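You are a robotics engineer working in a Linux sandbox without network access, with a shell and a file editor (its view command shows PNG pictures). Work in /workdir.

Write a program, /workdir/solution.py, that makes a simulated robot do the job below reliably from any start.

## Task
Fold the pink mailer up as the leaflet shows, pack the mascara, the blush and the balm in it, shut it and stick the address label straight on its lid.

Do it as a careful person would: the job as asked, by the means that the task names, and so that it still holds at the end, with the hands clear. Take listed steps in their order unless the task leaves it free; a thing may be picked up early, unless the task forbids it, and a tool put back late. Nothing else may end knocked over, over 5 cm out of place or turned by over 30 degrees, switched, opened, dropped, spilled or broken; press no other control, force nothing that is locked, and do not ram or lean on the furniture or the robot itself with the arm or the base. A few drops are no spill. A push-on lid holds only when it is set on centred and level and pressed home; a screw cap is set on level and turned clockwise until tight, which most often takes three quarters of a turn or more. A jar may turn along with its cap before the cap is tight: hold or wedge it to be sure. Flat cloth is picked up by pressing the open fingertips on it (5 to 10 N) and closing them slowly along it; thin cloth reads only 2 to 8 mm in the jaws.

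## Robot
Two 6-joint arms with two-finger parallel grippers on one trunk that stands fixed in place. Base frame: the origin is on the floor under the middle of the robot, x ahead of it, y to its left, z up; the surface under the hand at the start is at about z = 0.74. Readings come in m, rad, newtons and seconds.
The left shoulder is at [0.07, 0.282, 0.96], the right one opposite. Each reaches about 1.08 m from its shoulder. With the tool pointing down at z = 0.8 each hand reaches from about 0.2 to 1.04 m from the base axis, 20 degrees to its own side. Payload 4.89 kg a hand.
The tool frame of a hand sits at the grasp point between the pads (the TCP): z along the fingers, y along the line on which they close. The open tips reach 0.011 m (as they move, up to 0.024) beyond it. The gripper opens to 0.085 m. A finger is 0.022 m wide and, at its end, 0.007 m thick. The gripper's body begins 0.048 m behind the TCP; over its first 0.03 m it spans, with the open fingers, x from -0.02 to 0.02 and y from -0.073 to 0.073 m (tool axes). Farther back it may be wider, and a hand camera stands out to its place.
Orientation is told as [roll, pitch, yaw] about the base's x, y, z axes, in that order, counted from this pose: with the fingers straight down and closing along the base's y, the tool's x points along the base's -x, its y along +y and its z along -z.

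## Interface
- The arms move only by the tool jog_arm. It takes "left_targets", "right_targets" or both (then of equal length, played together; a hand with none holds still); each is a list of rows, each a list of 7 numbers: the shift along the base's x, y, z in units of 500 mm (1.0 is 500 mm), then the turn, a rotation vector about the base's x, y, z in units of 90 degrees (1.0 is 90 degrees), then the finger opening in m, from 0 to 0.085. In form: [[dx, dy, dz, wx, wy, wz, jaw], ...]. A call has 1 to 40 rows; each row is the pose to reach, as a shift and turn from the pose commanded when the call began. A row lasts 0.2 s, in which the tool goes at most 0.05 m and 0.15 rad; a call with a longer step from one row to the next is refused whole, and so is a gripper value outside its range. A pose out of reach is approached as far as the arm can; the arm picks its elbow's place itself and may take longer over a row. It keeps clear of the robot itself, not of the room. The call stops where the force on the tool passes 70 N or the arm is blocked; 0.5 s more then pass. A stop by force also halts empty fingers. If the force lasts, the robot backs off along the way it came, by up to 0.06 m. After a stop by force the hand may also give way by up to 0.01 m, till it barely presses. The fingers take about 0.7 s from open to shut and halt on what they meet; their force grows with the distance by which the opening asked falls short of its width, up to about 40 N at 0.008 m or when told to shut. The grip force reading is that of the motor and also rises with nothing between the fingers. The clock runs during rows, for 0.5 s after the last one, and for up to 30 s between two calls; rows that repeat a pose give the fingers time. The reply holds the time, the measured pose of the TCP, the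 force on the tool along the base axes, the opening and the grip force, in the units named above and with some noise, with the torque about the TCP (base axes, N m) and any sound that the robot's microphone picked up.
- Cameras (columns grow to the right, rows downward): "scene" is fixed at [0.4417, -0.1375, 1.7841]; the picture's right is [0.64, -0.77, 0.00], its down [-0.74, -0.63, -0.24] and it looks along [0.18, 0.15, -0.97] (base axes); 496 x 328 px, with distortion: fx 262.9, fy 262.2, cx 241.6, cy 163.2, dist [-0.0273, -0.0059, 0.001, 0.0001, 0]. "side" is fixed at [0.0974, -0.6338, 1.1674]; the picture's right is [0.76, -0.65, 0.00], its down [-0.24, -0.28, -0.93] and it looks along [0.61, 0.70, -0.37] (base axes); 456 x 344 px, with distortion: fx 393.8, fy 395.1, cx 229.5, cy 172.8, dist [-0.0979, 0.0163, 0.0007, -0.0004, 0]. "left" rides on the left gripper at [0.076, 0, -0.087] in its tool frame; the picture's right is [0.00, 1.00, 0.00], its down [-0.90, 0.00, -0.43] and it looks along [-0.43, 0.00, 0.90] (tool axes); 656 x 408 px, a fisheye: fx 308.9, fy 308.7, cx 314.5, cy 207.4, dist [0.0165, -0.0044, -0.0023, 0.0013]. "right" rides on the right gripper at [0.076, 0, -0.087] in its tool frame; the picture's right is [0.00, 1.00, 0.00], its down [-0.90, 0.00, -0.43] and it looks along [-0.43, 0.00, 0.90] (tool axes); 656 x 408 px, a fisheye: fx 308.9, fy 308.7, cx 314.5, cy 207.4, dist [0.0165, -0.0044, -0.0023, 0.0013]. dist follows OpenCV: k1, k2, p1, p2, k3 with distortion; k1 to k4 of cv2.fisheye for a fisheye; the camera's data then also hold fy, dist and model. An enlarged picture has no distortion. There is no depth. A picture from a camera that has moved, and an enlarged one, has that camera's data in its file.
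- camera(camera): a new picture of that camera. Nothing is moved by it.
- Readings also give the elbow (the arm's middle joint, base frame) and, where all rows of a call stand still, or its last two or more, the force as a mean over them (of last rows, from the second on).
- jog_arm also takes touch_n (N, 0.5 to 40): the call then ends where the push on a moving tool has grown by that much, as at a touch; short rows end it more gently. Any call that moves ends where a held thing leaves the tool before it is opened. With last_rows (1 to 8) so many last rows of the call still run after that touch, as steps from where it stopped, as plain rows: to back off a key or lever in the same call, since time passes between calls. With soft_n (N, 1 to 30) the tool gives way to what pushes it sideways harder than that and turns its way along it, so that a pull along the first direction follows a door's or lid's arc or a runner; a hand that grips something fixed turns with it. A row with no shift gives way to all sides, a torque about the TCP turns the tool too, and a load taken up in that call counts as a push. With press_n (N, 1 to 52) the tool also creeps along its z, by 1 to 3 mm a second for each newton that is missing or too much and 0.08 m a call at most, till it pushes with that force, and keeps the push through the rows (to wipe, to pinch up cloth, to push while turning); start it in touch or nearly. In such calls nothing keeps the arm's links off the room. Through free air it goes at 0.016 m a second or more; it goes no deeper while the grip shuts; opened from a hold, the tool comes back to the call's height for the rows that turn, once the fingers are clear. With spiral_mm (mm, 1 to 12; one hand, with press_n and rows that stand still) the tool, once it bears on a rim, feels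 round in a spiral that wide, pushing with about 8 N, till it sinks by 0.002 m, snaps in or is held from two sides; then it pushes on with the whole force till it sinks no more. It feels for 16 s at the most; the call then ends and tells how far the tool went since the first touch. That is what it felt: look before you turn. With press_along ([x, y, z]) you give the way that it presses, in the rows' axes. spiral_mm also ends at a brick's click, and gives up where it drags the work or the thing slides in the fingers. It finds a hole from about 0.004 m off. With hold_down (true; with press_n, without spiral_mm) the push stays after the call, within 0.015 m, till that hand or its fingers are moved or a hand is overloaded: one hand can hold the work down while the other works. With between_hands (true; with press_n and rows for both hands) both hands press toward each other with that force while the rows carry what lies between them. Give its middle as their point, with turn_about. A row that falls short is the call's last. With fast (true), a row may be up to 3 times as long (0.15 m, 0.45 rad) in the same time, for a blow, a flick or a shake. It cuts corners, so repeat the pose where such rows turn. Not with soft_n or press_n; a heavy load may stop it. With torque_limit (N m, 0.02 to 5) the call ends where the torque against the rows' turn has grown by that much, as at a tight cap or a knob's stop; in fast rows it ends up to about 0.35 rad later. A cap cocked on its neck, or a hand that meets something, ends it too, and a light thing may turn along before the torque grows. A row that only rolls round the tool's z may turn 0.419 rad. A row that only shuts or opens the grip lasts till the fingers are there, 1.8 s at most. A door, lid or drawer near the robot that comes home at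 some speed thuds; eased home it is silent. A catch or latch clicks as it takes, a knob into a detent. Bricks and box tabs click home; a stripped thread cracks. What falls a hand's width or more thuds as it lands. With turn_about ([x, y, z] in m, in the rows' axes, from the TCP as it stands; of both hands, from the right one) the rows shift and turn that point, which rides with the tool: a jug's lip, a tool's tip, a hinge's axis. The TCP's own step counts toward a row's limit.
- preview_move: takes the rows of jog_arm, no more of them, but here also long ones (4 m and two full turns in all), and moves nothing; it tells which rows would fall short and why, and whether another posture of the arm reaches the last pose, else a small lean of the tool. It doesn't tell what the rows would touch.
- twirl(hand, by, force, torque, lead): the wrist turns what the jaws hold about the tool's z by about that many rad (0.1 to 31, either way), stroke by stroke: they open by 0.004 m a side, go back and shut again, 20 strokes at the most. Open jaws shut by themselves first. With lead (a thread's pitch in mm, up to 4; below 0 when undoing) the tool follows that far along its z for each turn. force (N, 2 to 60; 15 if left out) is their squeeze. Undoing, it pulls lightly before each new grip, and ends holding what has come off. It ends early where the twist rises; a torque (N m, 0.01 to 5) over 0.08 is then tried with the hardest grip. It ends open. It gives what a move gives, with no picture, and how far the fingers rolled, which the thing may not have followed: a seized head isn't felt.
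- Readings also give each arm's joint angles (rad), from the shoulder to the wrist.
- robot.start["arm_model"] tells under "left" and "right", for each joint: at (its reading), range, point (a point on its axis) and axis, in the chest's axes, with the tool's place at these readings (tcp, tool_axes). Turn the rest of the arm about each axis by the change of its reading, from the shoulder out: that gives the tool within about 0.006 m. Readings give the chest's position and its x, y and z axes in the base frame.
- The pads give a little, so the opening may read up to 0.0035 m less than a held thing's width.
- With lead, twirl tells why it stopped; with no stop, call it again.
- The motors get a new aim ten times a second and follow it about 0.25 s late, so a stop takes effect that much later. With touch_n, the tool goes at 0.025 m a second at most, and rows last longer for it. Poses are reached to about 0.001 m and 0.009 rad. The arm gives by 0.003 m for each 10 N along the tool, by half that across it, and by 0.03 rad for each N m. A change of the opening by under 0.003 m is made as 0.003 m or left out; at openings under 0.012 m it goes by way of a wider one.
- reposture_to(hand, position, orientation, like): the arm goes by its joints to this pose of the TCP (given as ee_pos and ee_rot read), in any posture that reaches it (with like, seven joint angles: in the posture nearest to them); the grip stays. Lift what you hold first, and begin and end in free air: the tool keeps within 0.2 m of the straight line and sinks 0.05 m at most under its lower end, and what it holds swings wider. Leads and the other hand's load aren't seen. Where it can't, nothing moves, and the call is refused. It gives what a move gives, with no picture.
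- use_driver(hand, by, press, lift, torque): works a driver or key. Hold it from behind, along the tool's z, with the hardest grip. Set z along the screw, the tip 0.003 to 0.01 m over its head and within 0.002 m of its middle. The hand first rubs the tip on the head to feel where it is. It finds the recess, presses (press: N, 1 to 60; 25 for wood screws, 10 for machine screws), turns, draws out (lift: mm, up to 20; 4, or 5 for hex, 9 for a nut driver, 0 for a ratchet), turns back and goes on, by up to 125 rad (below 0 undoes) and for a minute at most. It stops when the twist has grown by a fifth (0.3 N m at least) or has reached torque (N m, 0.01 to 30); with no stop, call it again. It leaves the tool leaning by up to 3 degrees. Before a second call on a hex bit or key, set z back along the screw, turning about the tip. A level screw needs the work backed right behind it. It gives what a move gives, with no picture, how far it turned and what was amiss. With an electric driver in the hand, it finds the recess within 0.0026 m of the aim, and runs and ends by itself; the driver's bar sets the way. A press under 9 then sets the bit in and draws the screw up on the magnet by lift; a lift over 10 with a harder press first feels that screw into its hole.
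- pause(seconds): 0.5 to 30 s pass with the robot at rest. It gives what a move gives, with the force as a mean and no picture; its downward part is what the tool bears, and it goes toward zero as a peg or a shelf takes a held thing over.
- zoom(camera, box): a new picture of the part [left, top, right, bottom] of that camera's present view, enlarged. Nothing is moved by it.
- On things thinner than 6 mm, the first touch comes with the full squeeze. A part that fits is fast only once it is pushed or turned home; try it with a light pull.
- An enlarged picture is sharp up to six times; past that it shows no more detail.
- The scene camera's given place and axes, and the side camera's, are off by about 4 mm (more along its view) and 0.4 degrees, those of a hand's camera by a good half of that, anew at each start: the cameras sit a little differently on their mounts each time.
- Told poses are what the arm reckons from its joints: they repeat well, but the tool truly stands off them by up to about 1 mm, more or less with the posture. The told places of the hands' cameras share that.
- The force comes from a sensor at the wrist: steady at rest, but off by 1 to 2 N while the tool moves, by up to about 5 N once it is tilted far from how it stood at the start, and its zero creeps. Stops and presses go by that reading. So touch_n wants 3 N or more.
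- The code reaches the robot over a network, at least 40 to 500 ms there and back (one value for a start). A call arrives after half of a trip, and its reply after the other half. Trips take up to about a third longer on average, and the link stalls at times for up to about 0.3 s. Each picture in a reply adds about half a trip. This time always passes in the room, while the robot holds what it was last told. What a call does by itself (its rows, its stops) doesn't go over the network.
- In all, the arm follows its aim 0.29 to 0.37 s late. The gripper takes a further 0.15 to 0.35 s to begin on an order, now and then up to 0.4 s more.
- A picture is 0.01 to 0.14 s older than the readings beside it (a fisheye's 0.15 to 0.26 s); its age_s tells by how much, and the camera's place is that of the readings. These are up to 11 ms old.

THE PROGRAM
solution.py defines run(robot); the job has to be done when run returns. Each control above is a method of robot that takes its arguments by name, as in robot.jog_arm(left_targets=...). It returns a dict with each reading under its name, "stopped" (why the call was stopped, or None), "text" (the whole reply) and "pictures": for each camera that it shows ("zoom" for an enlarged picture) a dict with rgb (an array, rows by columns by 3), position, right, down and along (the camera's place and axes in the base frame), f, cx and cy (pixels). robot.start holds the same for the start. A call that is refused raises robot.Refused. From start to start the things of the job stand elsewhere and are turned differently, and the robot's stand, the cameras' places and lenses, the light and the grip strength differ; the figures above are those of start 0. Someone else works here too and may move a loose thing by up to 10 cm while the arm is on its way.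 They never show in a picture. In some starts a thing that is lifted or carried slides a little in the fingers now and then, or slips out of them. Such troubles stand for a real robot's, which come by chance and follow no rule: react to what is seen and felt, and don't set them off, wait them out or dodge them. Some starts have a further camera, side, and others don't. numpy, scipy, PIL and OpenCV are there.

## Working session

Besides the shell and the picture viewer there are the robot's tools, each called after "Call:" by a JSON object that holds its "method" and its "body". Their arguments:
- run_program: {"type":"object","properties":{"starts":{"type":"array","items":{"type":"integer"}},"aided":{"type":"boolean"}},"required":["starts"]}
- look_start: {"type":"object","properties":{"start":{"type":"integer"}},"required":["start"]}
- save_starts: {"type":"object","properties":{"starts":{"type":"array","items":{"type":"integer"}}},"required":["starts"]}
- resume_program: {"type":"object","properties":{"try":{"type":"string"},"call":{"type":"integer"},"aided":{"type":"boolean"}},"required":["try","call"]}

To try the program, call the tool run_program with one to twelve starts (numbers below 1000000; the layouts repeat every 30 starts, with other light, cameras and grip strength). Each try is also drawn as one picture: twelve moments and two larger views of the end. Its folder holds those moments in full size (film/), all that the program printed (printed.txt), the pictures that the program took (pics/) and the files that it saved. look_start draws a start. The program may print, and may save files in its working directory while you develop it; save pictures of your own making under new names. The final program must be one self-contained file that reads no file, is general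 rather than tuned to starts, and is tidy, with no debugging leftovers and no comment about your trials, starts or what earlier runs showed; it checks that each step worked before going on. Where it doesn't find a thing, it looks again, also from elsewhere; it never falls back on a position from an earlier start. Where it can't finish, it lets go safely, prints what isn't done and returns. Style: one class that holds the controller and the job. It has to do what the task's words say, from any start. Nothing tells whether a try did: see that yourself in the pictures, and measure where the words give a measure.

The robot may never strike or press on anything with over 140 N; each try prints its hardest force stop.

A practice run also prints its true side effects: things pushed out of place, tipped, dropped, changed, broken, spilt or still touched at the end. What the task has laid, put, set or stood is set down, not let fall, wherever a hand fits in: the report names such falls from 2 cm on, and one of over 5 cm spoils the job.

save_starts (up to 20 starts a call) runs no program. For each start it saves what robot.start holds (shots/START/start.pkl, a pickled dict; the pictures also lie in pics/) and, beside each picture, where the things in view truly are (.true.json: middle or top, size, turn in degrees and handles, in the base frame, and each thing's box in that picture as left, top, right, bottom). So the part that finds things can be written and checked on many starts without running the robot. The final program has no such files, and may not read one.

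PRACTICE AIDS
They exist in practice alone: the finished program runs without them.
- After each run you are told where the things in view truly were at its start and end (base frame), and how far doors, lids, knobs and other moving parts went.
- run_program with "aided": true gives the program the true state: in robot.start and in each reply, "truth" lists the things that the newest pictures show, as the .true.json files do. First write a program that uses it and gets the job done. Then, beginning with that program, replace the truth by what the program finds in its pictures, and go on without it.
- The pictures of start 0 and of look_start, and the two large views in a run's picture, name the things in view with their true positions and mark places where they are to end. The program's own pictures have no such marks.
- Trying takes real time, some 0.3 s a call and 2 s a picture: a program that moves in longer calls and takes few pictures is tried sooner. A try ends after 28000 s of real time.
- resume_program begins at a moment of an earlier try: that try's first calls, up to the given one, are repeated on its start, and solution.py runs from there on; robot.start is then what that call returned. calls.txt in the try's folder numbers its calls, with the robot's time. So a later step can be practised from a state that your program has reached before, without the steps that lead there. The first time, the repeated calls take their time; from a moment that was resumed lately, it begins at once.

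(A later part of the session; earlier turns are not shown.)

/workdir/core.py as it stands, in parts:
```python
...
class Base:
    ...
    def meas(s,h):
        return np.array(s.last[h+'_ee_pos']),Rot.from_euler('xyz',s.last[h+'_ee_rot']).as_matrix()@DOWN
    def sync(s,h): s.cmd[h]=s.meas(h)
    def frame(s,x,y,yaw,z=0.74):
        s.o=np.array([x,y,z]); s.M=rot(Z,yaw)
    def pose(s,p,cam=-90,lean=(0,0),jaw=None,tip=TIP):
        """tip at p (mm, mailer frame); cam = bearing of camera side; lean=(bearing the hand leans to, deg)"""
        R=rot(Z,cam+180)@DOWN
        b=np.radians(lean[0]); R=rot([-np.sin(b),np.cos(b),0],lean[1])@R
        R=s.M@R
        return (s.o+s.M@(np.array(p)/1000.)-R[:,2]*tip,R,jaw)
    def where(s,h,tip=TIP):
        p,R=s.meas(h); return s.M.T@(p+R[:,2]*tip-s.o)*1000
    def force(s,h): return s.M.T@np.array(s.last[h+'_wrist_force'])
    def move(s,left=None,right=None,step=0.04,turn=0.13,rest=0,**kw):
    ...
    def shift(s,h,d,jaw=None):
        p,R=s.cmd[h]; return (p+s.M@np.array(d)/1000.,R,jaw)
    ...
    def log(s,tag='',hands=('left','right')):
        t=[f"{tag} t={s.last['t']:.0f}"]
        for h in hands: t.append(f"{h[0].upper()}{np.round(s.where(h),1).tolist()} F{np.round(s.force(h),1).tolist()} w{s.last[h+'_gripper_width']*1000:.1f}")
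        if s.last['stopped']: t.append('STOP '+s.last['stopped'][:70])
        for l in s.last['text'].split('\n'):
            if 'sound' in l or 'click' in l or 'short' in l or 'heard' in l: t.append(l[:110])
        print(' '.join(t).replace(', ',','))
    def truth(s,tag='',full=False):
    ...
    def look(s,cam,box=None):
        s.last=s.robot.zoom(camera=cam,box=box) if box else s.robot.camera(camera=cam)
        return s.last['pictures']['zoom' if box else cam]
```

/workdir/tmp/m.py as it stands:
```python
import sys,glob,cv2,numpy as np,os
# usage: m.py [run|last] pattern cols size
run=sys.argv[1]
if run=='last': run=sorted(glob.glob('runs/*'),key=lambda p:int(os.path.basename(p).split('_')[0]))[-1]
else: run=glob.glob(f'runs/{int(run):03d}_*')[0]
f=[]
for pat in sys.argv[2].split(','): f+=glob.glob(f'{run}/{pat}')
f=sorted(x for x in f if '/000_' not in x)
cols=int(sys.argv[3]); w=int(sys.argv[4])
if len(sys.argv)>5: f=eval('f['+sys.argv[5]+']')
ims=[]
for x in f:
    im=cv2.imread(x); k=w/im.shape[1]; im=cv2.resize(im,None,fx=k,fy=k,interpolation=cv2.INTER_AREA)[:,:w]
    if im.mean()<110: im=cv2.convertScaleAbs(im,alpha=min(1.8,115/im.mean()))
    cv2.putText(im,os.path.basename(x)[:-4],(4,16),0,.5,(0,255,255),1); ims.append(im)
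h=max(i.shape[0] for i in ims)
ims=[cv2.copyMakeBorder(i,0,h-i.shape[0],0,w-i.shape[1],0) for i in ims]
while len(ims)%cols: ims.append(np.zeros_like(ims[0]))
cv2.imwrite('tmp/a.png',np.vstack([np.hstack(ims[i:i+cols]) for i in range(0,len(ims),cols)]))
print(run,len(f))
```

View /workdir/tmp/a.png

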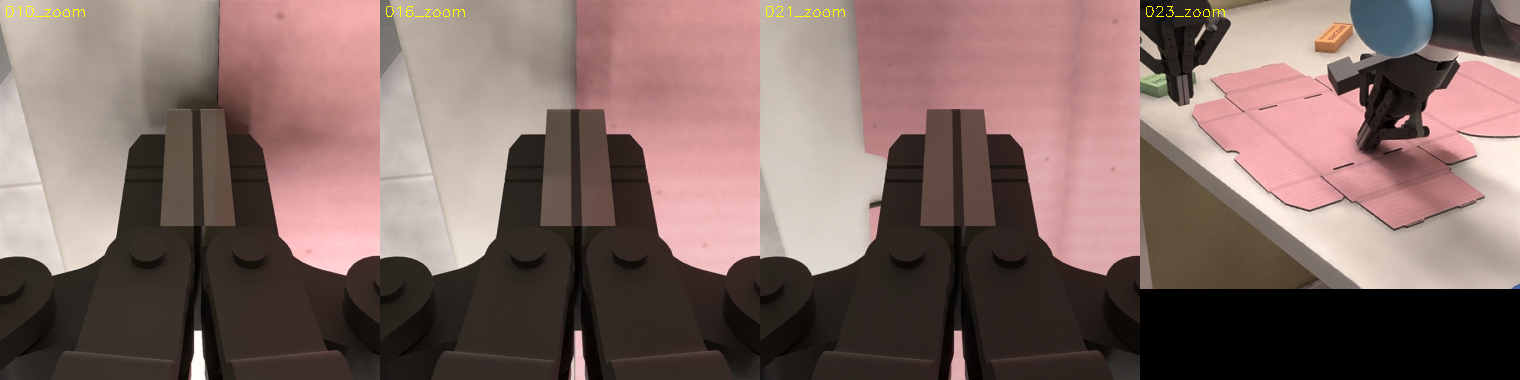

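```bash
cd /workdir; cat > exp.py <<'E'
def run(robot):
    s=Base(robot); s.frame(0.607,0.121,-96.2)
    P=s.pose
    def probe(cam,lean,jaw,tag):
        p,R,_=P([250,-110,60],cam=cam,lean=lean)
        s.move(right=(p,R,jaw),rest=4); s.sync('right')
        w=s.last['right_gripper_width']
        tip=0.024 if jaw<0.05 else 0.015
        pts=np.array([[a*.011,b*(w/2+.007),tip] for a in(-1,1) for b in(-1,1)])@R.T
        low=p[2]+pts[:,2].min()
        s.move(right=s.shift('right',[0,0,(0.745-low)*1000]))
        s.move(right=s.shift('right',[0,0,0]),rest=10,press_n=3,press_along=[0,0,-1],hold_down=True)
        p,R=s.meas('right'); n=R.T@np.array([0,0,-1.])
        # support of the finger about the inner face centre at the TCP level
        sup=(p[2]-0.74)*1000-abs(n[1])*s.last['right_gripper_width']*500
        print(tag,'n',np.round(n,3).tolist(),'sup %.2f'%sup,'F',np.round(s.force('right'),1).tolist(),'w',s.last['right_gripper_width'])
        s.move(right=s.shift('right',[0,0,20]))
    for a in (0,10,20,30,45,55): probe(-90,(0,a),0.03,f'y{a}')
    for a in (15,30,45): probe(0,(180,-a),0.03,f'x{a}') if a<20 else probe(180,(0,a),0.03,f'x{a}')
    for j in (0,0.015,0.05,0.07,0.085): probe(-90,(0,0),j,f'j{j}')
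E
cat core.py exp.py > solution.py
```

```text
(no output)
```

Call:
{"method": "run_program", "body": {"starts": [0]}}

```text
start 0: the program ran to its end; ended at 107 s after 56 calls; force stops 0; side effects: none; picture: runs/007_start0/film.png
truly, at the start (base frame, m): pink mailer middle [0.607, 0.121, 0.741], turned -96.0 degrees; mascara middle [0.802, 0.377, 0.749], turned -144.0 degrees; pink mailer inside top [0.611, 0.12, 0.743], turned -96.0 degrees; blush middle [0.52, 0.375, 0.748], turned -165.0 degrees; balm middle [0.535, -0.276, 0.748], turned 145.0 degrees; address label middle [0.731, -0.249, 0.815], turned -53.0 degrees; pink mailer left inner wall middle [0.629, 0.324, 0.741], turned to 0.0 degrees (shut 90.0, open 0.0); pink mailer left wall top middle [0.626, 0.29, 0.741], turned to 0.0 degrees (shut 90.0, open 0.0); pink mailer left back ear middle [0.712, 0.237, 0.741], turned to 0.0 degrees (shut 90.0, open 0.0); pink mailer left outer wall middle [0.622, 0.255, 0.741], turned to 0.0 degrees (shut 90.0, open 0.0); pink mailer right inner wall middle [0.585, -0.082, 0.741], turned to 0.0 degrees (shut 90.0, open 0.0); pink mailer right wall top middle [0.589, -0.048, 0.741], turned to 0.0 degrees (shut 90.0, open 0.0); label feeder middle [0.759, -0.229, 0.777], turned -53.0 degrees; pink mailer left lid wing middle [0.804, 0.215, 0.741], turned to 0.0 degrees (shut 90.0, open 0.0); pink mailer right outer wall middle [0.592, -0.013, 0.741], turned to 0.0 degrees (shut 90.0, open 0.0); pink mailer left front ear middle [0.53, 0.257, 0.741], turned to -0.0 degrees (shut 90.0, open 0.0)
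truly, at the end (base frame, m): pink mailer middle [0.607, 0.121, 0.741], turned -96.0 degrees; mascara middle [0.802, 0.377, 0.749], turned -144.0 degrees; pink mailer inside top [0.611, 0.12, 0.743], turned -96.0 degrees; blush middle [0.52, 0.375, 0.748], turned -165.0 degrees; balm middle [0.535, -0.276, 0.748], turned 145.0 degrees; address label middle [0.731, -0.249, 0.815], turned -53.0 degrees; pink mailer right inner wall middle [0.585, -0.082, 0.741], turned to 0.0 degrees (shut 90.0, open 0.0); pink mailer right front ear middle [0.502, 0.004, 0.741], turned to -0.0 degrees (shut 90.0, open 0.0); pink mailer right wall top middle [0.589, -0.048, 0.741], turned to 0.0 degrees (shut 90.0, open 0.0); pink mailer right outer wall middle [0.592, -0.013, 0.741], turned to 0.0 degrees (shut 90.0, open 0.0); pink mailer right back ear middle [0.684, -0.016, 0.741], turned to 0.0 degrees (shut 90.0, open 0.0); pink mailer front wall middle [0.515, 0.131, 0.741], turned to 0.0 degrees (shut 90.0, open 0.0); pink mailer left inner wall middle [0.629, 0.324, 0.741], turned to 0.0 degrees (shut 90.0, open 0.0); pink mailer left wall top middle [0.626, 0.29, 0.741], turned to 0.0 degrees (shut 90.0, open 0.0); pink mailer left back ear middle [0.712, 0.237, 0.741], turned to 0.0 degrees (shut 90.0, open 0.0); pink mailer left outer wall middle [0.622, 0.255, 0.741], turned to 0.0 degrees (shut 90.0, open 0.0)
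truly, parts that move: pink mailer left inner wall turns from 90 (shut) to 0 (open) degrees: 0 at the start, 0 to 0 on the way, 0 at the end; pink mailer left wall top turns from 90 (shut) to 0 (open) degrees: 0 at the start, 0 to 0 on the way, 0 at the end; pink mailer left back ear turns from 90 (shut) to 0 (open) degrees: 0 at the start, 0 to 0 on the way, 0 at the end; pink mailer left outer wall turns from 90 (shut) to 0 (open) degrees: 0 at the start, 0 to 0 on the way, 0 at the end; pink mailer right inner wall turns from 90 (shut) to 0 (open) degrees: 0 at the start, 0 to 0 on the way, 0 at the end; pink mailer right wall top turns from 90 (shut) to 0 (open) degrees: 0 at the start, 0 to 0 on the way, 0 at the end; pink mailer left lid wing turns from 90 (shut) to 0 (open) degrees: 0 at the start, 0 to 0 on the way, 0 at the end; pink mailer right outer wall turns from 90 (shut) to 0 (open) degrees: 0 at the start, 0 to 0 on the way, 0 at the end
y0 n [0.0, 0.0, 1.0] sup 23.30 F [0.3, -0.7, 3.6] w 0.0308
y10 n [-0.0, -0.174, 0.985] sup 23.75 F [-0.3, -0.7, 3.1] w 0.0304
y20 n [-0.002, -0.342, 0.94] sup 23.70 F [-0.2, -0.8, 3.2] w 0.0304
y30 n [0.002, -0.494, 0.869] sup 22.99 F [-0.9, -0.3, 3.0] w 0.0304
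y45 n [-0.002, -0.71, 0.704] sup 20.10 F [-0.9, -0.4, 3.6] w 0.0304
y55 n [0.0, -0.819, 0.574] sup 18.85 F [-1.3, -0.7, 3.3] w 0.0304
x15 n [0.254, 0.0, 0.967] sup 25.30 F [-0.4, -0.4, 3.0] w 0.0308
x30 n [-0.503, 0.0, 0.864] sup 25.70 F [-1.5, -0.6, 2.8] w 0.0304
x45 n [-0.703, -0.001, 0.711] sup 23.98 F [-1.2, -0.7, 3.2] w 0.0308
j0 n [-0.003, 0.004, 1.0] sup 23.80 F [0.9, -1.0, 2.9] w 0.0
j0.015 n [0.002, -0.002, 1.0] sup 24.29 F [0.4, -0.6, 3.0] w 0.0148
j0.05 n [-0.002, -0.0, 1.0] sup 21.00 F [0.1, -0.7, 3.6] w 0.05
j0.07 n [-0.002, -0.0, 1.0] sup 16.20 F [0.2, -0.6, 2.7] w 0.07
j0.085 n [0.0, 0.0, 1.0] sup 11.00 F [-0.4, -0.7, 2.9] w 0.0853
```

```bash
cd /workdir
cat > exp.py <<'E'
def run(robot):
    s=Base(robot); s.frame(0.607,0.121,-96.2)
    P=s.pose
    s.move(left=P([-50,-137,120],cam=180,jaw=0),right=P([70,10,120],cam=-90,lean=(20,30),jaw=0))
    s.move(left=P([-50,-137,6],cam=180),right=P([70,10,9],cam=-90,lean=(20,30)),rest=2)
    s.move(right=s.shift('right',[0,0,0]),rest=6,press_n=12,press_along=[0,0,-1],hold_down=True)
    s.look('left'); s.truth(full=True)
    for v in range(4):
        s.move(left=P([-50,-137,6],cam=180),rest=1); s.sync('left')
        s.move(left=P([-50,-134,0.],cam=180),rest=1,step=0.003); s.log('table',['left'])
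        for y in (-131,-130,-129.3,-128.6)[:4 if v==0 else 2]:
            s.move(left=P([-50,y,-0.3],cam=180),rest=2); s.log(str(y),['left'])
        if v==0:
            for z,y in ((1.5,-128.3),(3,-128),(6,-127.5),(12,-126.5)):
                s.move(left=P([-50,y,z],cam=180),rest=2,step=0.001); s.log(f'z{z}',['left']); s.truth()
        else:
            n=(0,1.5,3,6)[v]
            s.move(left=[s.shift('left',[0,0,0])]*4+[s.shift('left',[0,0,12])],step=0.0007,press_n=n,press_along=list(s.M@Y),hold_down=True); s.log(f'press{n}',['left']); s.truth()
        s.look('left',[180,170,450,340]); s.truth()
        s.move(left=s.shift('left',[0,-12,0]),rest=2); s.log('off'); s.truth()
E
cat core.py exp.py > solution.py
```

```text
(no output)
```

Call:
{"method": "run_program", "body": {"starts": [0], "aided": true}}

```text
start 0: the program ran to its end; ended at 60 s after 37 calls; force stops 0; side effects: gv box is still touched; picture: runs/008_start0/film.png
truly, at the start (base frame, m): pink mailer middle [0.607, 0.121, 0.741], turned -96.0 degrees; mascara middle [0.802, 0.377, 0.749], turned -144.0 degrees; pink mailer inside top [0.611, 0.12, 0.743], turned -96.0 degrees; blush middle [0.52, 0.375, 0.748], turned -165.0 degrees; balm middle [0.535, -0.276, 0.748], turned 145.0 degrees; address label middle [0.731, -0.249, 0.815], turned -53.0 degrees; pink mailer left inner wall middle [0.629, 0.324, 0.741], turned to 0.0 degrees (shut 90.0, open 0.0); pink mailer left wall top middle [0.626, 0.29, 0.741], turned to 0.0 degrees (shut 90.0, open 0.0); pink mailer left back ear middle [0.712, 0.237, 0.741], turned to 0.0 degrees (shut 90.0, open 0.0); pink mailer left outer wall middle [0.622, 0.255, 0.741], turned to 0.0 degrees (shut 90.0, open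 0.0); pink mailer right inner wall middle [0.585, -0.082, 0.741], turned to 0.0 degrees (shut 90.0, open 0.0); pink mailer right wall top middle [0.589, -0.048, 0.741], turned to 0.0 degrees (shut 90.0, open 0.0); label feeder middle [0.759, -0.229, 0.777], turned -53.0 degrees; pink mailer left lid wing middle [0.804, 0.215, 0.741], turned to 0.0 degrees (shut 90.0, open 0.0); pink mailer right outer wall middle [0.592, -0.013, 0.741], turned to 0.0 degrees (shut 90.0, open 0.0); pink mailer left front ear middle [0.53, 0.257, 0.741], turned to -0.0 degrees (shut 90.0, open 0.0)
truly, at the end (base frame, m): pink mailer middle [0.612, 0.121, 0.741], turned -98.0 degrees; mascara middle [0.802, 0.377, 0.749], turned -144.0 degrees; pink mailer inside top [0.616, 0.121, 0.743], turned -98.0 degrees; blush middle [0.52, 0.375, 0.748], turned -165.0 degrees; balm middle [0.535, -0.276, 0.748], turned 145.0 degrees; address label middle [0.731, -0.249, 0.815], turned -53.0 degrees; pink mailer right outer wall middle [0.593, -0.013, 0.742], turned to 0.0 degrees (shut 90.0, open 0.0); pink mailer front wall middle [0.52, 0.134, 0.742], turned to 0.9 degrees (shut 90.0, open 0.0); pink mailer right wall top middle [0.588, -0.047, 0.742], turned to -0.0 degrees (shut 90.0, open 0.0); pink mailer right back ear middle [0.684, -0.018, 0.742], turned to 0.0 degrees (shut 90.0, open 0.0); pink mailer left front ear middle [0.539, 0.26, 0.742], turned to 0.0 degrees (shut 90.0, open 0.0); pink mailer back wall middle [0.704, 0.108, 0.741], turned to 0.0 degrees (shut 90.0, open 0.0); pink mailer right front ear middle [0.503, 0.008, 0.742], turned to 0.0 degrees (shut 90.0, open 0.0); pink mailer right inner wall middle [0.583, -0.081, 0.742], turned to -0.0 degrees (shut 90.0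, open 0.0); pink mailer left outer wall middle [0.631, 0.255, 0.741], turned to -0.0 degrees (shut 90.0, open 0.0); pink mailer right lid wing middle [0.779, -0.019, 0.742], turned to 0.0 degrees (shut 90.0, open 0.0)
truly, parts that move: pink mailer left inner wall turns from 90 (shut) to 0 (open) degrees: 0 at the start, 0 to 0 on the way, 0 at the end; pink mailer left wall top turns from 90 (shut) to 0 (open) degrees: 0 at the start, 0 to 0 on the way, 0 at the end; pink mailer left back ear turns from 90 (shut) to 0 (open) degrees: 0 at the start, 0 to 0 on the way, 0 at the end; pink mailer left outer wall turns from 90 (shut) to 0 (open) degrees: 0 at the start, 0 to 0 on the way, -0 at the end; pink mailer right inner wall turns from 90 (shut) to 0 (open) degrees: 0 at the start, 0 to 0 on the way, -0 at the end; pink mailer right wall top turns from 90 (shut) to 0 (open) degrees: 0 at the start, 0 to 0 on the way, -0 at the end; pink mailer left lid wing turns from 90 (shut) to 0 (open) degrees: 0 at the start, 0 to 0 on the way, 0 at the end; pink mailer right outer wall turns from 90 (shut) to 0 (open) degrees: 0 at the start, 0 to 0 on the way, 0 at the end
     M[0.607, 0.121, 0.741] -96.0 tilt0 ROwall=0 Fwall=0 RWtop=-0 RBear=0 LFear=0 Bwall=0 RFear=0 RIwall=-0 LOwall=0 RLwing=0
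table t=10 L[-49.5,-134.0,0.0] F[-0.3,-0.1,0.5] w0.0
-131 t=11 L[-49.8,-130.6,-0.1] F[-0.0,-0.6,2.2] w0.0
-130 t=13 L[-49.8,-129.9,0.2] F[-1.0,-1.6,0.1] w0.0
-129.3 t=14 L[-49.8,-129.8,0.2] F[-1.3,-1.6,0.0] w0.0
-128.6 t=15 L[-50.1,-128.3,0.1] F[-1.1,-3.2,2.7] w0.0
z1.5 t=17 L[-49.5,-128.7,0.6] F[-1.9,-2.5,-0.5] w0.0
     M[0.608, 0.121, 0.741] -97.0 tilt0 Fwall=1
z3 t=18 L[-49.6,-127.7,2.8] F[-1.2,-2.7,-0.7] w0.0
     M[0.609, 0.121, 0.741] -97.0 tilt0 Fwall=2
z6 t=20 L[-49.3,-127.5,6.2] F[-0.3,-0.3,-0.3] w0.0
     M[0.609, 0.121, 0.741] -97.0 tilt0 Fwall=1
z12 t=23 L[-50.0,-126.0,11.9] F[-0.5,-0.1,0.0] w0.0
     M[0.609, 0.121, 0.741] -97.0 tilt0 Fwall=1
     M[0.609, 0.121, 0.741] -97.0 tilt0 Fwall=1
off t=24 L[-49.7,-138.3,11.7] F[-0.4,0.1,-0.1] w0.0 R[69.6,11.2,4.9] F[-0.1,-0.7,11.6] w0.0
     M[0.609, 0.121, 0.741] -97.0 tilt0 Fwall=1
table t=27 L[-50.1,-134.3,0.1] F[-0.4,-0.7,0.1] w0.0
-131 t=28 L[-49.9,-131.6,0.3] F[-0.6,-0.5,0.0] w0.0
-130 t=30 L[-50.0,-130.3,0.0] F[-0.3,-1.0,1.7] w0.0
press1.5 t=35 L[-50.4,-124.3,11.2] F[-0.4,-0.2,0.0] w0.0
     M[0.609, 0.121, 0.741] -97.0 tilt0 Fwall=1
     M[0.609, 0.121, 0.741] -97.0 tilt0 Fwall=1
off t=36 L[-50.5,-135.6,11.5] F[-0.3,0.4,0.1] w0.0 R[69.6,11.2,4.9] F[-0.3,-0.3,11.7] w0.0
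     M[0.609, 0.121, 0.741] -97.0 tilt0 Fwall=1
table t=39 L[-50.6,-134.1,0.0] F[-0.1,-0.2,1.0] w0.0
-131 t=40 L[-50.1,-130.6,0.0] F[-1.1,-0.8,2.5] w0.0
-130 t=42 L[-50.1,-130.6,0.0] F[-1.0,-0.2,2.7] w0.0
press3 t=47 L[-49.9,-118.9,11.5] F[-0.3,-0.7,-0.1] w0.0
     M[0.61, 0.121, 0.741] -97.0 tilt0 Fwall=1
     M[0.61, 0.121, 0.741] -97.0 tilt0 Fwall=1
off t=48 L[-49.8,-129.7,11.8] F[-0.3,0.3,0.3] w0.0 R[69.5,11.4,4.9] F[-0.8,0.1,11.5] w0.0
     M[0.61, 0.121, 0.741] -97.0 tilt0 Fwall=1
table t=51 L[-49.5,-133.4,0.0] F[-0.6,-0.3,0.3] w0.0
-131 t=52 L[-49.5,-131.1,0.0] F[-0.4,-0.2,0.4] w0.0
-130 t=54 L[-49.6,-129.4,0.3] F[-0.5,-0.5,0.0] w0.0
press6 t=59 L[-50.1,-111.0,11.7] F[-0.7,-0.8,0.4] w0.0
     M[0.612, 0.121, 0.741] -98.0 tilt0 Fwall=1
     M[0.612, 0.121, 0.741] -98.0 tilt0 Fwall=1
off t=60 L[-49.9,-120.3,11.8] F[-0.4,0.3,0.3] w0.0 R[69.6,12.1,5.1] F[-0.9,1.5,11.3] w0.0
     M[0.612, 0.121, 0.741] -98.0 tilt0 Fwall=1
```

```bash
cd /workdir; cat > exp.py <<'E'
def run(robot):
    s=Base(robot); s.frame(0.607,0.121,-96.2)
    P=s.pose
    s.move(left=P([-10,-137,120],cam=180,jaw=0),right=P([0,45,120],cam=90,lean=(90,15),jaw=0.07,tip=.016))
    s.move(left=P([-25,-137,6],cam=180),right=P([0,45,8],cam=90,lean=(90,15),tip=.016),rest=2)
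    s.move(right=s.shift('right',[0,0,0]),rest=8,press_n=15,press_along=[0,0,-1],hold_down=True); s.log('hold')
    s.look('left'); s.truth()
    s.move(left=P([-25,-133,-0.3],cam=180),rest=1,step=0.003); s.log('table',['left'])
    s.move(left=s.shift('left',[0,0,0]),rest=6,press_n=4,press_along=list(s.M@Y),hold_down=True); s.log('press',['left']); s.truth()
    y0=s.where('left')[1]
    L=63.
    def arc(a,bite): return P([-25,y0+bite+L*(1-np.cos(np.radians(a))),L*np.sin(np.radians(a))-0.5],cam=180)
    s.move(left=[arc(4,1),arc(10,1.5)]); s.log('10',['left']); s.truth()
    s.look('left',[180,170,450,340]); s.truth()
    for a in (20,30,45):
        s.move(left=[arc(a-5,1.5),arc(a,1.5)]); s.log(str(a),['left']); s.truth()
    s.look('left',[180,170,450,340]); s.truth()
    s.move(left=s.shift('left',[0,-25,0]),rest=2); s.log('off'); s.truth()
E
cat core.py exp.py > solution.py
```

```text
(no output)
```

Call:
{"method": "run_program", "body": {"starts": [0], "aided": true}}

```text
start 0: the program ran to its end; ended at 20 s after 13 calls; force stops 0; side effects: gv box is still touched; picture: runs/009_start0/film.png
truly, at the start (base frame, m): pink mailer middle [0.607, 0.121, 0.741], turned -96.0 degrees; mascara middle [0.802, 0.377, 0.749], turned -144.0 degrees; pink mailer inside top [0.611, 0.12, 0.743], turned -96.0 degrees; blush middle [0.52, 0.375, 0.748], turned -165.0 degrees; balm middle [0.535, -0.276, 0.748], turned 145.0 degrees; address label middle [0.731, -0.249, 0.815], turned -53.0 degrees; pink mailer left inner wall middle [0.629, 0.324, 0.741], turned to 0.0 degrees (shut 90.0, open 0.0); pink mailer left wall top middle [0.626, 0.29, 0.741], turned to 0.0 degrees (shut 90.0, open 0.0); pink mailer left back ear middle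 [0.712, 0.237, 0.741], turned to 0.0 degrees (shut 90.0, open 0.0); pink mailer left outer wall middle [0.622, 0.255, 0.741], turned to 0.0 degrees (shut 90.0, open 0.0); pink mailer right inner wall middle [0.585, -0.082, 0.741], turned to 0.0 degrees (shut 90.0, open 0.0); pink mailer right wall top middle [0.589, -0.048, 0.741], turned to 0.0 degrees (shut 90.0, open 0.0); label feeder middle [0.759, -0.229, 0.777], turned -53.0 degrees; pink mailer left lid wing middle [0.804, 0.215, 0.741], turned to 0.0 degrees (shut 90.0, open 0.0); pink mailer right outer wall middle [0.592, -0.013, 0.741], turned to 0.0 degrees (shut 90.0, open 0.0); pink mailer left front ear middle [0.53, 0.257, 0.741], turned to -0.0 degrees (shut 90.0, open 0.0)
truly, at the end (base frame, m): pink mailer middle [0.611, 0.121, 0.742], turned -97.0 degrees; mascara middle [0.802, 0.377, 0.749], turned -144.0 degrees; pink mailer inside top [0.615, 0.12, 0.743], turned -97.0 degrees; blush middle [0.52, 0.375, 0.748], turned -165.0 degrees; balm middle [0.535, -0.276, 0.748], turned 145.0 degrees; address label middle [0.731, -0.249, 0.815], turned -53.0 degrees; pink mailer back wall middle [0.704, 0.11, 0.741], turned to 0.0 degrees (shut 90.0, open 0.0); pink mailer front wall middle [0.519, 0.132, 0.742], turned to 0.3 degrees (shut 90.0, open 0.0); pink mailer left front ear middle [0.535, 0.258, 0.742], turned to 0.6 degrees (shut 90.0, open 0.0); pink mailer left back ear middle [0.718, 0.236, 0.742], turned to 0.0 degrees (shut 90.0, open 0.0); pink mailer right back ear middle [0.687, -0.017, 0.742], turned to 0.0 degrees (shut 90.0, open 0.0); pink mailer lid middle [0.795, 0.099, 0.742], turned to -0.0 degrees (shut 90.0, open 0.0); pink mailer left outer wall middle [0.627, 0.255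, 0.742], turned to 0.1 degrees (shut 90.0, open 0.0); pink mailer right outer wall middle [0.596, -0.013, 0.742], turned to 0.1 degrees (shut 90.0, open 0.0); pink mailer right front ear middle [0.505, 0.005, 0.742], turned to 0.4 degrees (shut 90.0, open 0.0); pink mailer left wall top middle [0.632, 0.289, 0.742], turned to -0.1 degrees (shut 90.0, open 0.0)
truly, parts that move: pink mailer left inner wall turns from 90 (shut) to 0 (open) degrees: 0 at the start, 0 to 0 on the way, 0 at the end; pink mailer left wall top turns from 90 (shut) to 0 (open) degrees: 0 at the start, -0.1 to 0 on the way, -0.1 at the end; pink mailer left back ear turns from 90 (shut) to 0 (open) degrees: 0 at the start, 0 to 0 on the way, 0 at the end; pink mailer left outer wall turns from 90 (shut) to 0 (open) degrees: 0 at the start, 0 to 1.8 on the way, 0.1 at the end; pink mailer right inner wall turns from 90 (shut) to 0 (open) degrees: 0 at the start, 0 to 0 on the way, 0 at the end; pink mailer right wall top turns from 90 (shut) to 0 (open) degrees: 0 at the start, 0 to 0 on the way, 0 at the end; pink mailer left lid wing turns from 90 (shut) to 0 (open) degrees: 0 at the start, 0 to 0 on the way, 0 at the end; pink mailer right outer wall turns from 90 (shut) to 0 (open) degrees: 0 at the start, 0 to 1.6 on the way, 0.1 at the end
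hold t=10 L[-25.0,-137.8,6.4] F[-0.3,-0.1,0.4] w0.0 R[-0.9,42.6,-2.6] F[1.6,-4.4,15.2] w71.5
     M[0.607, 0.121, 0.742] -96.0 tilt0
table t=12 L[-24.9,-133.1,0.0] F[-0.4,-0.4,0.5] w0.0
press t=14 L[-24.9,-129.4,0.1] F[-0.5,-3.2,0.2] w0.0
     M[0.608, 0.121, 0.742] -96.0 tilt0
10 t=15 L[-25.3,-127.5,8.9] F[-0.2,-4.5,-0.8] w0.0
     M[0.609, 0.121, 0.744] -96.0 tilt2 Bwall=2 Fwall=2
     M[0.609, 0.121, 0.744] -96.0 tilt2 Bwall=2 Fwall=2
20 t=16 L[-25.5,-125.5,19.8] F[-1.1,-7.3,-0.5] w0.0
     M[0.61, 0.121, 0.747] -96.0 tilt5 Bwall=5 Fwall=4 LOwall=1 ROwall=1
30 t=17 L[-25.4,-122.2,29.7] F[-1.8,-11.2,0.3] w0.0
     M[0.611, 0.121, 0.749] -96.0 tilt7 Bwall=7 Fwall=7 LOwall=1 ROwall=1
45 t=18 L[-25.9,-114.7,43.0] F[-3.5,-18.2,2.4] w0.0
     M[0.614, 0.12, 0.751] -97.0 tilt8 Bwall=8 Fwall=15 LOwall=2 ROwall=2
     M[0.614, 0.12, 0.751] -97.0 tilt8 Bwall=8 Fwall=15 LOwall=2 ROwall=2
off t=20 L[-25.2,-133.1,43.9] F[-0.3,-0.1,0.2] w0.0 R[-0.6,45.7,-3.2] F[1.5,3.1,15.2] w72.0
     M[0.611, 0.121, 0.742] -97.0 tilt0 LFear=1
```

```bash
cd /workdir
cat > exp.py <<'E'
def run(robot):
    s=Base(robot); s.frame(0.607,0.121,-96.2)
    P=s.pose
    XL=-45
    s.move(left=P([XL,-137,120],cam=180,jaw=0),right=P([10,0,120],cam=0,lean=(0,30),jaw=0.04))
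    s.move(left=P([XL,-137,6],cam=180),right=P([10,0,10],cam=0,lean=(0,30)),rest=2)
    s.move(right=s.shift('right',[0,0,0]),rest=6,press_n=15,press_along=[0,0,-1],hold_down=True); s.log('hold')
    s.look('left'); s.truth()
    s.move(left=P([XL,-133,-0.3],cam=180),rest=1,step=0.003)
    s.move(left=s.shift('left',[0,0,0]),rest=6,press_n=3,press_along=list(s.M@Y),hold_down=True); s.log('press',['left']); s.truth()
    y0=s.where('left')[1]
    L=63.
    def arc(a,bite): return P([XL,y0+bite+L*(1-np.cos(np.radians(a))),L*np.sin(np.radians(a))-0.5],cam=180)
    s.move(left=[arc(4,1),arc(10,1.)]); s.log('10',['left']); s.truth()
    for a in (20,30,40):
        s.move(left=[arc(a-5,1.),arc(a,1.)],rest=2); s.log(str(a),['left']); s.truth()
    s.look('left',[180,170,450,340]); s.truth()
    def push(a):
        if a<=90: return P([XL,-61.5-62.5*np.cos(np.radians(a))-1.5-5.7,min(42,62*np.sin(np.radians(a))-5)],cam=180,lean=(-90,0))
        return P([XL,-61.5+40*np.tan(np.radians(a-90))-1.5-5.7,40],cam=180)
    for a in (50,60,75,90):
        s.move(left=push(a),rest=2,step=0.005); s.log(str(a),['left']); s.truth()
    s.look('left',[180,170,450,340]); s.truth()
    s.move(left=P([XL,-115,40],cam=180),rest=2); s.log('off'); s.truth()
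    for a in (105,120,130):
        s.move(left=push(a),rest=2,step=0.008); s.log(str(a),['left']); s.truth()
        s.move(left=P([XL,-105,40],cam=180),rest=2); s.log('off',['left']); s.truth()
    s.last=robot.pause(seconds=20); s.truth('later')
    s.look('side',[100,140,280,270]); s.truth()
E
cat core.py exp.py > solution.py
```

```text
(no output)
```

Call:
{"method": "run_program", "body": {"starts": [0], "aided": true}}

```text
start 0: the program ran to its end; ended at 60 s after 25 calls; force stops 0; side effects: gv box is still touched; picture: runs/010_start0/film.png
truly, at the start (base frame, m): pink mailer middle [0.607, 0.121, 0.741], turned -96.0 degrees; mascara middle [0.802, 0.377, 0.749], turned -144.0 degrees; pink mailer inside top [0.611, 0.12, 0.743], turned -96.0 degrees; blush middle [0.52, 0.375, 0.748], turned -165.0 degrees; balm middle [0.535, -0.276, 0.748], turned 145.0 degrees; address label middle [0.731, -0.249, 0.815], turned -53.0 degrees; pink mailer left inner wall middle [0.629, 0.324, 0.741], turned to 0.0 degrees (shut 90.0, open 0.0); pink mailer left wall top middle [0.626, 0.29, 0.741], turned to 0.0 degrees (shut 90.0, open 0.0); pink mailer left back ear middle [0.712, 0.237, 0.741], turned to 0.0 degrees (shut 90.0, open 0.0); pink mailer left outer wall middle [0.622, 0.255, 0.741], turned to 0.0 degrees (shut 90.0, open 0.0); pink mailer right inner wall middle [0.585, -0.082, 0.741], turned to 0.0 degrees (shut 90.0, open 0.0); pink mailer right wall top middle [0.589, -0.048, 0.741], turned to 0.0 degrees (shut 90.0, open 0.0); label feeder middle [0.759, -0.229, 0.777], turned -53.0 degrees; pink mailer left lid wing middle [0.804, 0.215, 0.741], turned to 0.0 degrees (shut 90.0, open 0.0); pink mailer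 right outer wall middle [0.592, -0.013, 0.741], turned to 0.0 degrees (shut 90.0, open 0.0); pink mailer left front ear middle [0.53, 0.257, 0.741], turned to -0.0 degrees (shut 90.0, open 0.0)
truly, at the end (base frame, m): pink mailer middle [0.608, 0.121, 0.741], turned -96.0 degrees; mascara middle [0.802, 0.377, 0.749], turned -144.0 degrees; pink mailer inside top [0.612, 0.12, 0.743], turned -96.0 degrees; blush middle [0.52, 0.375, 0.748], turned -165.0 degrees; balm middle [0.535, -0.276, 0.748], turned 145.0 degrees; address label middle [0.731, -0.249, 0.815], turned -53.0 degrees; pink mailer front wall middle [0.516, 0.131, 0.742], turned to 1.1 degrees (shut 90.0, open 0.0); pink mailer back wall middle [0.7, 0.11, 0.741], turned to 0.0 degrees (shut 90.0, open 0.0); pink mailer left front ear middle [0.531, 0.258, 0.742], turned to 0.0 degrees (shut 90.0, open 0.0); pink mailer right outer wall middle [0.593, -0.013, 0.742], turned to 0.0 degrees (shut 90.0, open 0.0); pink mailer right back ear middle [0.685, -0.016, 0.742], turned to 0.0 degrees (shut 90.0, open 0.0); pink mailer right front ear middle [0.502, 0.005, 0.742], turned to 0.0 degrees (shut 90.0, open 0.0); pink mailer right wall top middle [0.589, -0.048, 0.742], turned to -0.0 degrees (shut 90.0, open 0.0); pink mailer left outer wall middle [0.623, 0.255, 0.742], turned to 0.0 degrees (shut 90.0, open 0.0); pink mailer left wall top middle [0.627, 0.29, 0.742], turned to -0.0 degrees (shut 90.0, open 0.0); pink mailer left back ear middle [0.713, 0.237, 0.742], turned to 0.0 degrees (shut 90.0, open 0.0)
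truly, parts that move: pink mailer left inner wall turns from 90 (shut) to 0 (open) degrees: 0 at the start, 0 to 0 on the way, 0 at the end; pink mailer left wall top turns from 90 (shut) to 0 (open) degrees: 0 at the start, 0 to 0 on the way, -0 at the end; pink mailer left back ear turns from 90 (shut) to 0 (open) degrees: 0 at the start, 0 to 0 on the way, 0 at the end; pink mailer left outer wall turns from 90 (shut) to 0 (open) degrees: 0 at the start, 0 to 0 on the way, 0 at the end; pink mailer right inner wall turns from 90 (shut) to 0 (open) degrees: 0 at the start, 0 to 0 on the way, -0 at the end; pink mailer right wall top turns from 90 (shut) to 0 (open) degrees: 0 at the start, 0 to 0 on the way, -0 at the end; pink mailer left lid wing turns from 90 (shut) to 0 (open) degrees: 0 at the start, 0 to 0 on the way, 0 at the end; pink mailer right outer wall turns from 90 (shut) to 0 (open) degrees: 0 at the start, 0 to 0 on the way, 0 at the end
hold t=8 L[-44.6,-137.2,6.4] F[-0.5,0.0,0.3] w0.0 R[10.5,-0.1,6.5] F[1.9,-3.5,16.0] w40.5
     M[0.607, 0.121, 0.741] -96.0 tilt0
press t=12 L[-44.6,-130.0,0.0] F[-0.7,-3.0,0.0] w0.0
     M[0.607, 0.121, 0.741] -96.0 tilt0
10 t=13 L[-44.8,-127.2,10.1] F[-0.3,-0.5,-0.4] w0.0
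     M[0.608, 0.121, 0.741] -96.0 tilt0 Fwall=1
20 t=14 L[-45.2,-124.0,20.8] F[-0.4,-0.0,-0.4] w0.0
     M[0.608, 0.121, 0.741] -96.0 tilt0 Fwall=1
30 t=16 L[-45.8,-119.8,30.9] F[-0.5,0.0,0.0] w0.0
     M[0.608, 0.121, 0.741] -96.0 tilt0 Fwall=1
40 t=17 L[-45.4,-113.5,39.6] F[-0.2,-0.3,-0.4] w0.0
     M[0.608, 0.121, 0.741] -96.0 tilt0 Fwall=1
     M[0.608, 0.121, 0.741] -96.0 tilt0 Fwall=1
50 t=19 L[-45.6,-108.5,41.7] F[-0.4,-0.4,0.1] w0.0
     M[0.608, 0.121, 0.741] -96.0 tilt0 Fwall=1
60 t=21 L[-45.0,-99.0,41.4] F[-0.5,-0.3,0.1] w0.0
     M[0.608, 0.121, 0.741] -96.0 tilt0 Fwall=1
75 t=22 L[-45.3,-83.9,41.6] F[-0.4,-0.2,0.1] w0.0
     M[0.608, 0.121, 0.741] -96.0 tilt0 Fwall=1
90 t=24 L[-44.8,-67.8,42.1] F[-0.6,-0.8,-0.2] w0.0
     M[0.608, 0.121, 0.741] -96.0 tilt0 Fwall=1
     M[0.608, 0.121, 0.741] -96.0 tilt0 Fwall=1
off t=26 L[-45.5,-113.7,39.9] F[-0.3,-0.0,0.0] w0.0 R[10.3,0.4,6.6] F[1.7,-1.7,15.4] w40.5
     M[0.608, 0.121, 0.741] -96.0 tilt0 Fwall=1
105 t=29 L[-45.1,-57.1,39.7] F[-0.7,-0.4,0.1] w0.0
     M[0.608, 0.121, 0.741] -96.0 tilt0 Fwall=1
off t=30 L[-45.3,-103.7,40.0] F[-0.4,-0.1,-0.1] w0.0
     M[0.608, 0.121, 0.741] -96.0 tilt0 Fwall=1
120 t=33 L[-45.0,-44.6,39.7] F[-0.8,-0.7,0.4] w0.0
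     M[0.608, 0.121, 0.741] -96.0 tilt0 Fwall=1
off t=35 L[-44.8,-104.0,40.2] F[-0.5,-0.1,0.1] w0.0
     M[0.608, 0.121, 0.741] -96.0 tilt0 Fwall=1
130 t=38 L[-45.2,-34.1,40.2] F[-0.6,-0.5,0.4] w0.0
     M[0.608, 0.121, 0.741] -96.0 tilt0 Fwall=1
off t=39 L[-44.9,-103.7,39.8] F[-0.3,-0.0,-0.1] w0.0
     M[0.608, 0.121, 0.741] -96.0 tilt0 Fwall=1
    later M[0.608, 0.121, 0.741] -96.0 tilt0 Fwall=1
     M[0.608, 0.121, 0.741] -96.0 tilt0 Fwall=1
```

```bash
cd /workdir; python3 - <<'E'
s=open('exp.py').read()
s=s.replace("press_n=15","press_n=28").replace("press_n=3,","press_n=8,")
s=s.replace("s.move(left=[arc(4,1),arc(10,1.)])","s.move(left=[arc(4,.5),arc(10,.5)],press_n=8,press_along=list(s.M@Y),hold_down=True)")
s=s.replace("    for a in (20,30,40):\n        s.move(left=[arc(a-5,1.),arc(a,1.)],rest=2)","    if s.force('left')[1]>-2: return\n    y0=s.where('left')[1]-1.\n    for a in (20,30,40):\n        s.move(left=[arc(a-5,0),arc(a,0)],rest=2)")
open('exp.py','w').write(s)
E
cat core.py exp.py > solution.py
```

```text
(no output)
```

Call:
{"method": "run_program", "body": {"starts": [0], "aided": true}}

```text
start 0: the program ran to its end; ended at 13 s after 7 calls; force stops 0; side effects: gv box is still touched; picture: runs/011_start0/film.png
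truly, at the start (base frame, m): pink mailer middle [0.607, 0.121, 0.741], turned -96.0 degrees; mascara middle [0.802, 0.377, 0.749], turned -144.0 degrees; pink mailer inside top [0.611, 0.12, 0.743], turned -96.0 degrees; blush middle [0.52, 0.375, 0.748], turned -165.0 degrees; balm middle [0.535, -0.276, 0.748], turned 145.0 degrees; address label middle [0.731, -0.249, 0.815], turned -53.0 degrees; pink mailer left inner wall middle [0.629, 0.324, 0.741], turned to 0.0 degrees (shut 90.0, open 0.0); pink mailer left wall top middle [0.626, 0.29, 0.741], turned to 0.0 degrees (shut 90.0, open 0.0); pink mailer left back ear middle [0.712, 0.237, 0.741], turned to 0.0 degrees (shut 90.0, open 0.0); pink mailer left outer wall middle [0.622, 0.255, 0.741], turned to 0.0 degrees (shut 90.0, open 0.0); pink mailer right inner wall middle [0.585, -0.082, 0.741], turned to 0.0 degrees (shut 90.0, open 0.0); pink mailer right wall top middle [0.589, -0.048, 0.741], turned to 0.0 degrees (shut 90.0, open 0.0); label feeder middle [0.759, -0.229, 0.777], turned -53.0 degrees; pink mailer left lid wing middle [0.804, 0.215, 0.741], turned to 0.0 degrees (shut 90.0, open 0.0); pink mailer right outer wall middle [0.592, -0.013, 0.741], turned to 0.0 degrees (shut 90.0, open 0.0); pink mailer left front ear middle [0.53, 0.257, 0.741], turned to -0.0 degrees (shut 90.0, open 0.0)
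truly, at the end (base frame, m): pink mailer middle [0.608, 0.12, 0.741], turned -97.0 degrees; mascara middle [0.802, 0.377, 0.749], turned -144.0 degrees; pink mailer inside top [0.612, 0.12, 0.743], turned -97.0 degrees; blush middle [0.52, 0.375, 0.748], turned -165.0 degrees; balm middle [0.535, -0.276, 0.748], turned 145.0 degrees; address label middle [0.731, -0.249, 0.815], turned -53.0 degrees; pink mailer front wall middle [0.516, 0.131, 0.742], turned to 0.0 degrees (shut 90.0, open 0.0); pink mailer left front ear middle [0.532, 0.257, 0.742], turned to 0.0 degrees (shut 90.0, open 0.0); pink mailer back wall middle [0.701, 0.11, 0.742], turned to 0.0 degrees (shut 90.0, open 0.0); pink mailer right outer wall middle [0.593, -0.014, 0.742], turned to 0.1 degrees (shut 90.0, open 0.0); pink mailer right back ear middle [0.685, -0.017, 0.742], turned to 0.0 degrees (shut 90.0, open 0.0); pink mailer right front ear middle [0.503, 0.004, 0.742], turned to 0.0 degrees (shut 90.0, open 0.0); pink mailer right wall top middle [0.589, -0.048, 0.742], turned to -0.0 degrees (shut 90.0, open 0.0); pink mailer left outer wall middle [0.624, 0.254, 0.742], turned to 0.0 degrees (shut 90.0, open 0.0); pink mailer left back ear middle [0.714, 0.236, 0.742], turned to 0.0 degrees (shut 90.0, open 0.0); pink mailer left wall top middle [0.628, 0.289, 0.742], turned to -0.0 degrees (shut 90.0, open 0.0)
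truly, parts that move: pink mailer left inner wall turns from 90 (shut) to 0 (open) degrees: 0 at the start, 0 to 0 on the way, 0 at the end; pink mailer left wall top turns from 90 (shut) to 0 (open) degrees: 0 at the start, 0 to 0 on the way, -0 at the end; pink mailer left back ear turns from 90 (shut) to 0 (open) degrees: 0 at the start, 0 to 0 on the way, 0 at the end; pink mailer left outer wall turns from 90 (shut) to 0 (open) degrees: 0 at the start, 0 to 0 on the way, 0 at the end; pink mailer right inner wall turns from 90 (shut) to 0 (open) degrees: 0 at the start, 0 to 0 on the way, -0 at the end; pink mailer right wall top turns from 90 (shut) to 0 (open) degrees: 0 at the start, 0 to 0 on the way, -0 at the end; pink mailer left lid wing turns from 90 (shut) to 0 (open) degrees: 0 at the start, 0 to 0 on the way, 0 at the end; pink mailer right outer wall turns from 90 (shut) to 0 (open) degrees: 0 at the start, 0 to 0.1 on the way, 0.1 at the end
hold t=7 L[-45.0,-137.7,6.4] F[-0.5,-0.5,0.3] w0.0 R[9.5,0.1,6.3] F[-0.4,-3.6,27.6] w41.2
     M[0.607, 0.121, 0.741] -96.0 tilt0
press t=11 L[-44.9,-129.6,-0.1] F[-0.7,-6.6,0.9] w0.0
     M[0.607, 0.121, 0.741] -96.0 tilt0
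10 t=13 L[-45.3,-125.8,10.6] F[-0.3,-0.2,-0.3] w0.0
     M[0.608, 0.12, 0.741] -97.0 tilt0
```

```bash
cd /workdir; cat > exp.py <<'E'
def run(robot):
    s=Base(robot); s.frame(0.607,0.121,-96.2)
    P=s.pose
    XL=-20
    s.move(left=P([XL,-137,120],cam=180,jaw=0),right=P([10,0,120],cam=0,lean=(30,30),jaw=0.04))
    s.move(left=P([XL,-137,6],cam=180),right=P([10,0,10],cam=0,lean=(30,30)),rest=2)
    s.move(right=s.shift('right',[0,0,0]),rest=6,press_n=28,press_along=[0,0,-1],hold_down=True); s.log('hold')
    s.look('left')
    def fw():
        T={t['name']:t for t in s.last['truth']}
        return T['pink mailer front wall']['now'],T['pink mailer']['tilt']
    for N,cam in ((8,180),(5,180),(8,-90)):
        s.move(left=P([XL,-145,30],cam=cam)); s.sync('left')
        s.move(left=P([XL,-133-6*(cam==-90),-0.5],cam=cam),rest=1,step=0.01)
        s.move(left=s.shift('left',[0,0,0]),rest=8,press_n=N,press_along=list(s.M@Y),hold_down=True)
        print(N,cam,np.round(s.where('left'),1),np.round(s.force('left'),1),fw())
        for i in range(14):
            z=s.where('left')[2]
            s.move(left=s.shift('left',[0,0.15+z/60*1.2,1.2]),rest=2)
            print('  ',np.round(s.where('left'),1)[1:],np.round(s.M.T@s.last['left_mean force'],1)[1:],fw())
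            if s.force('left')[1]>-1.2: break
E
cat core.py exp.py > solution.py
```

```text
(no output)
```

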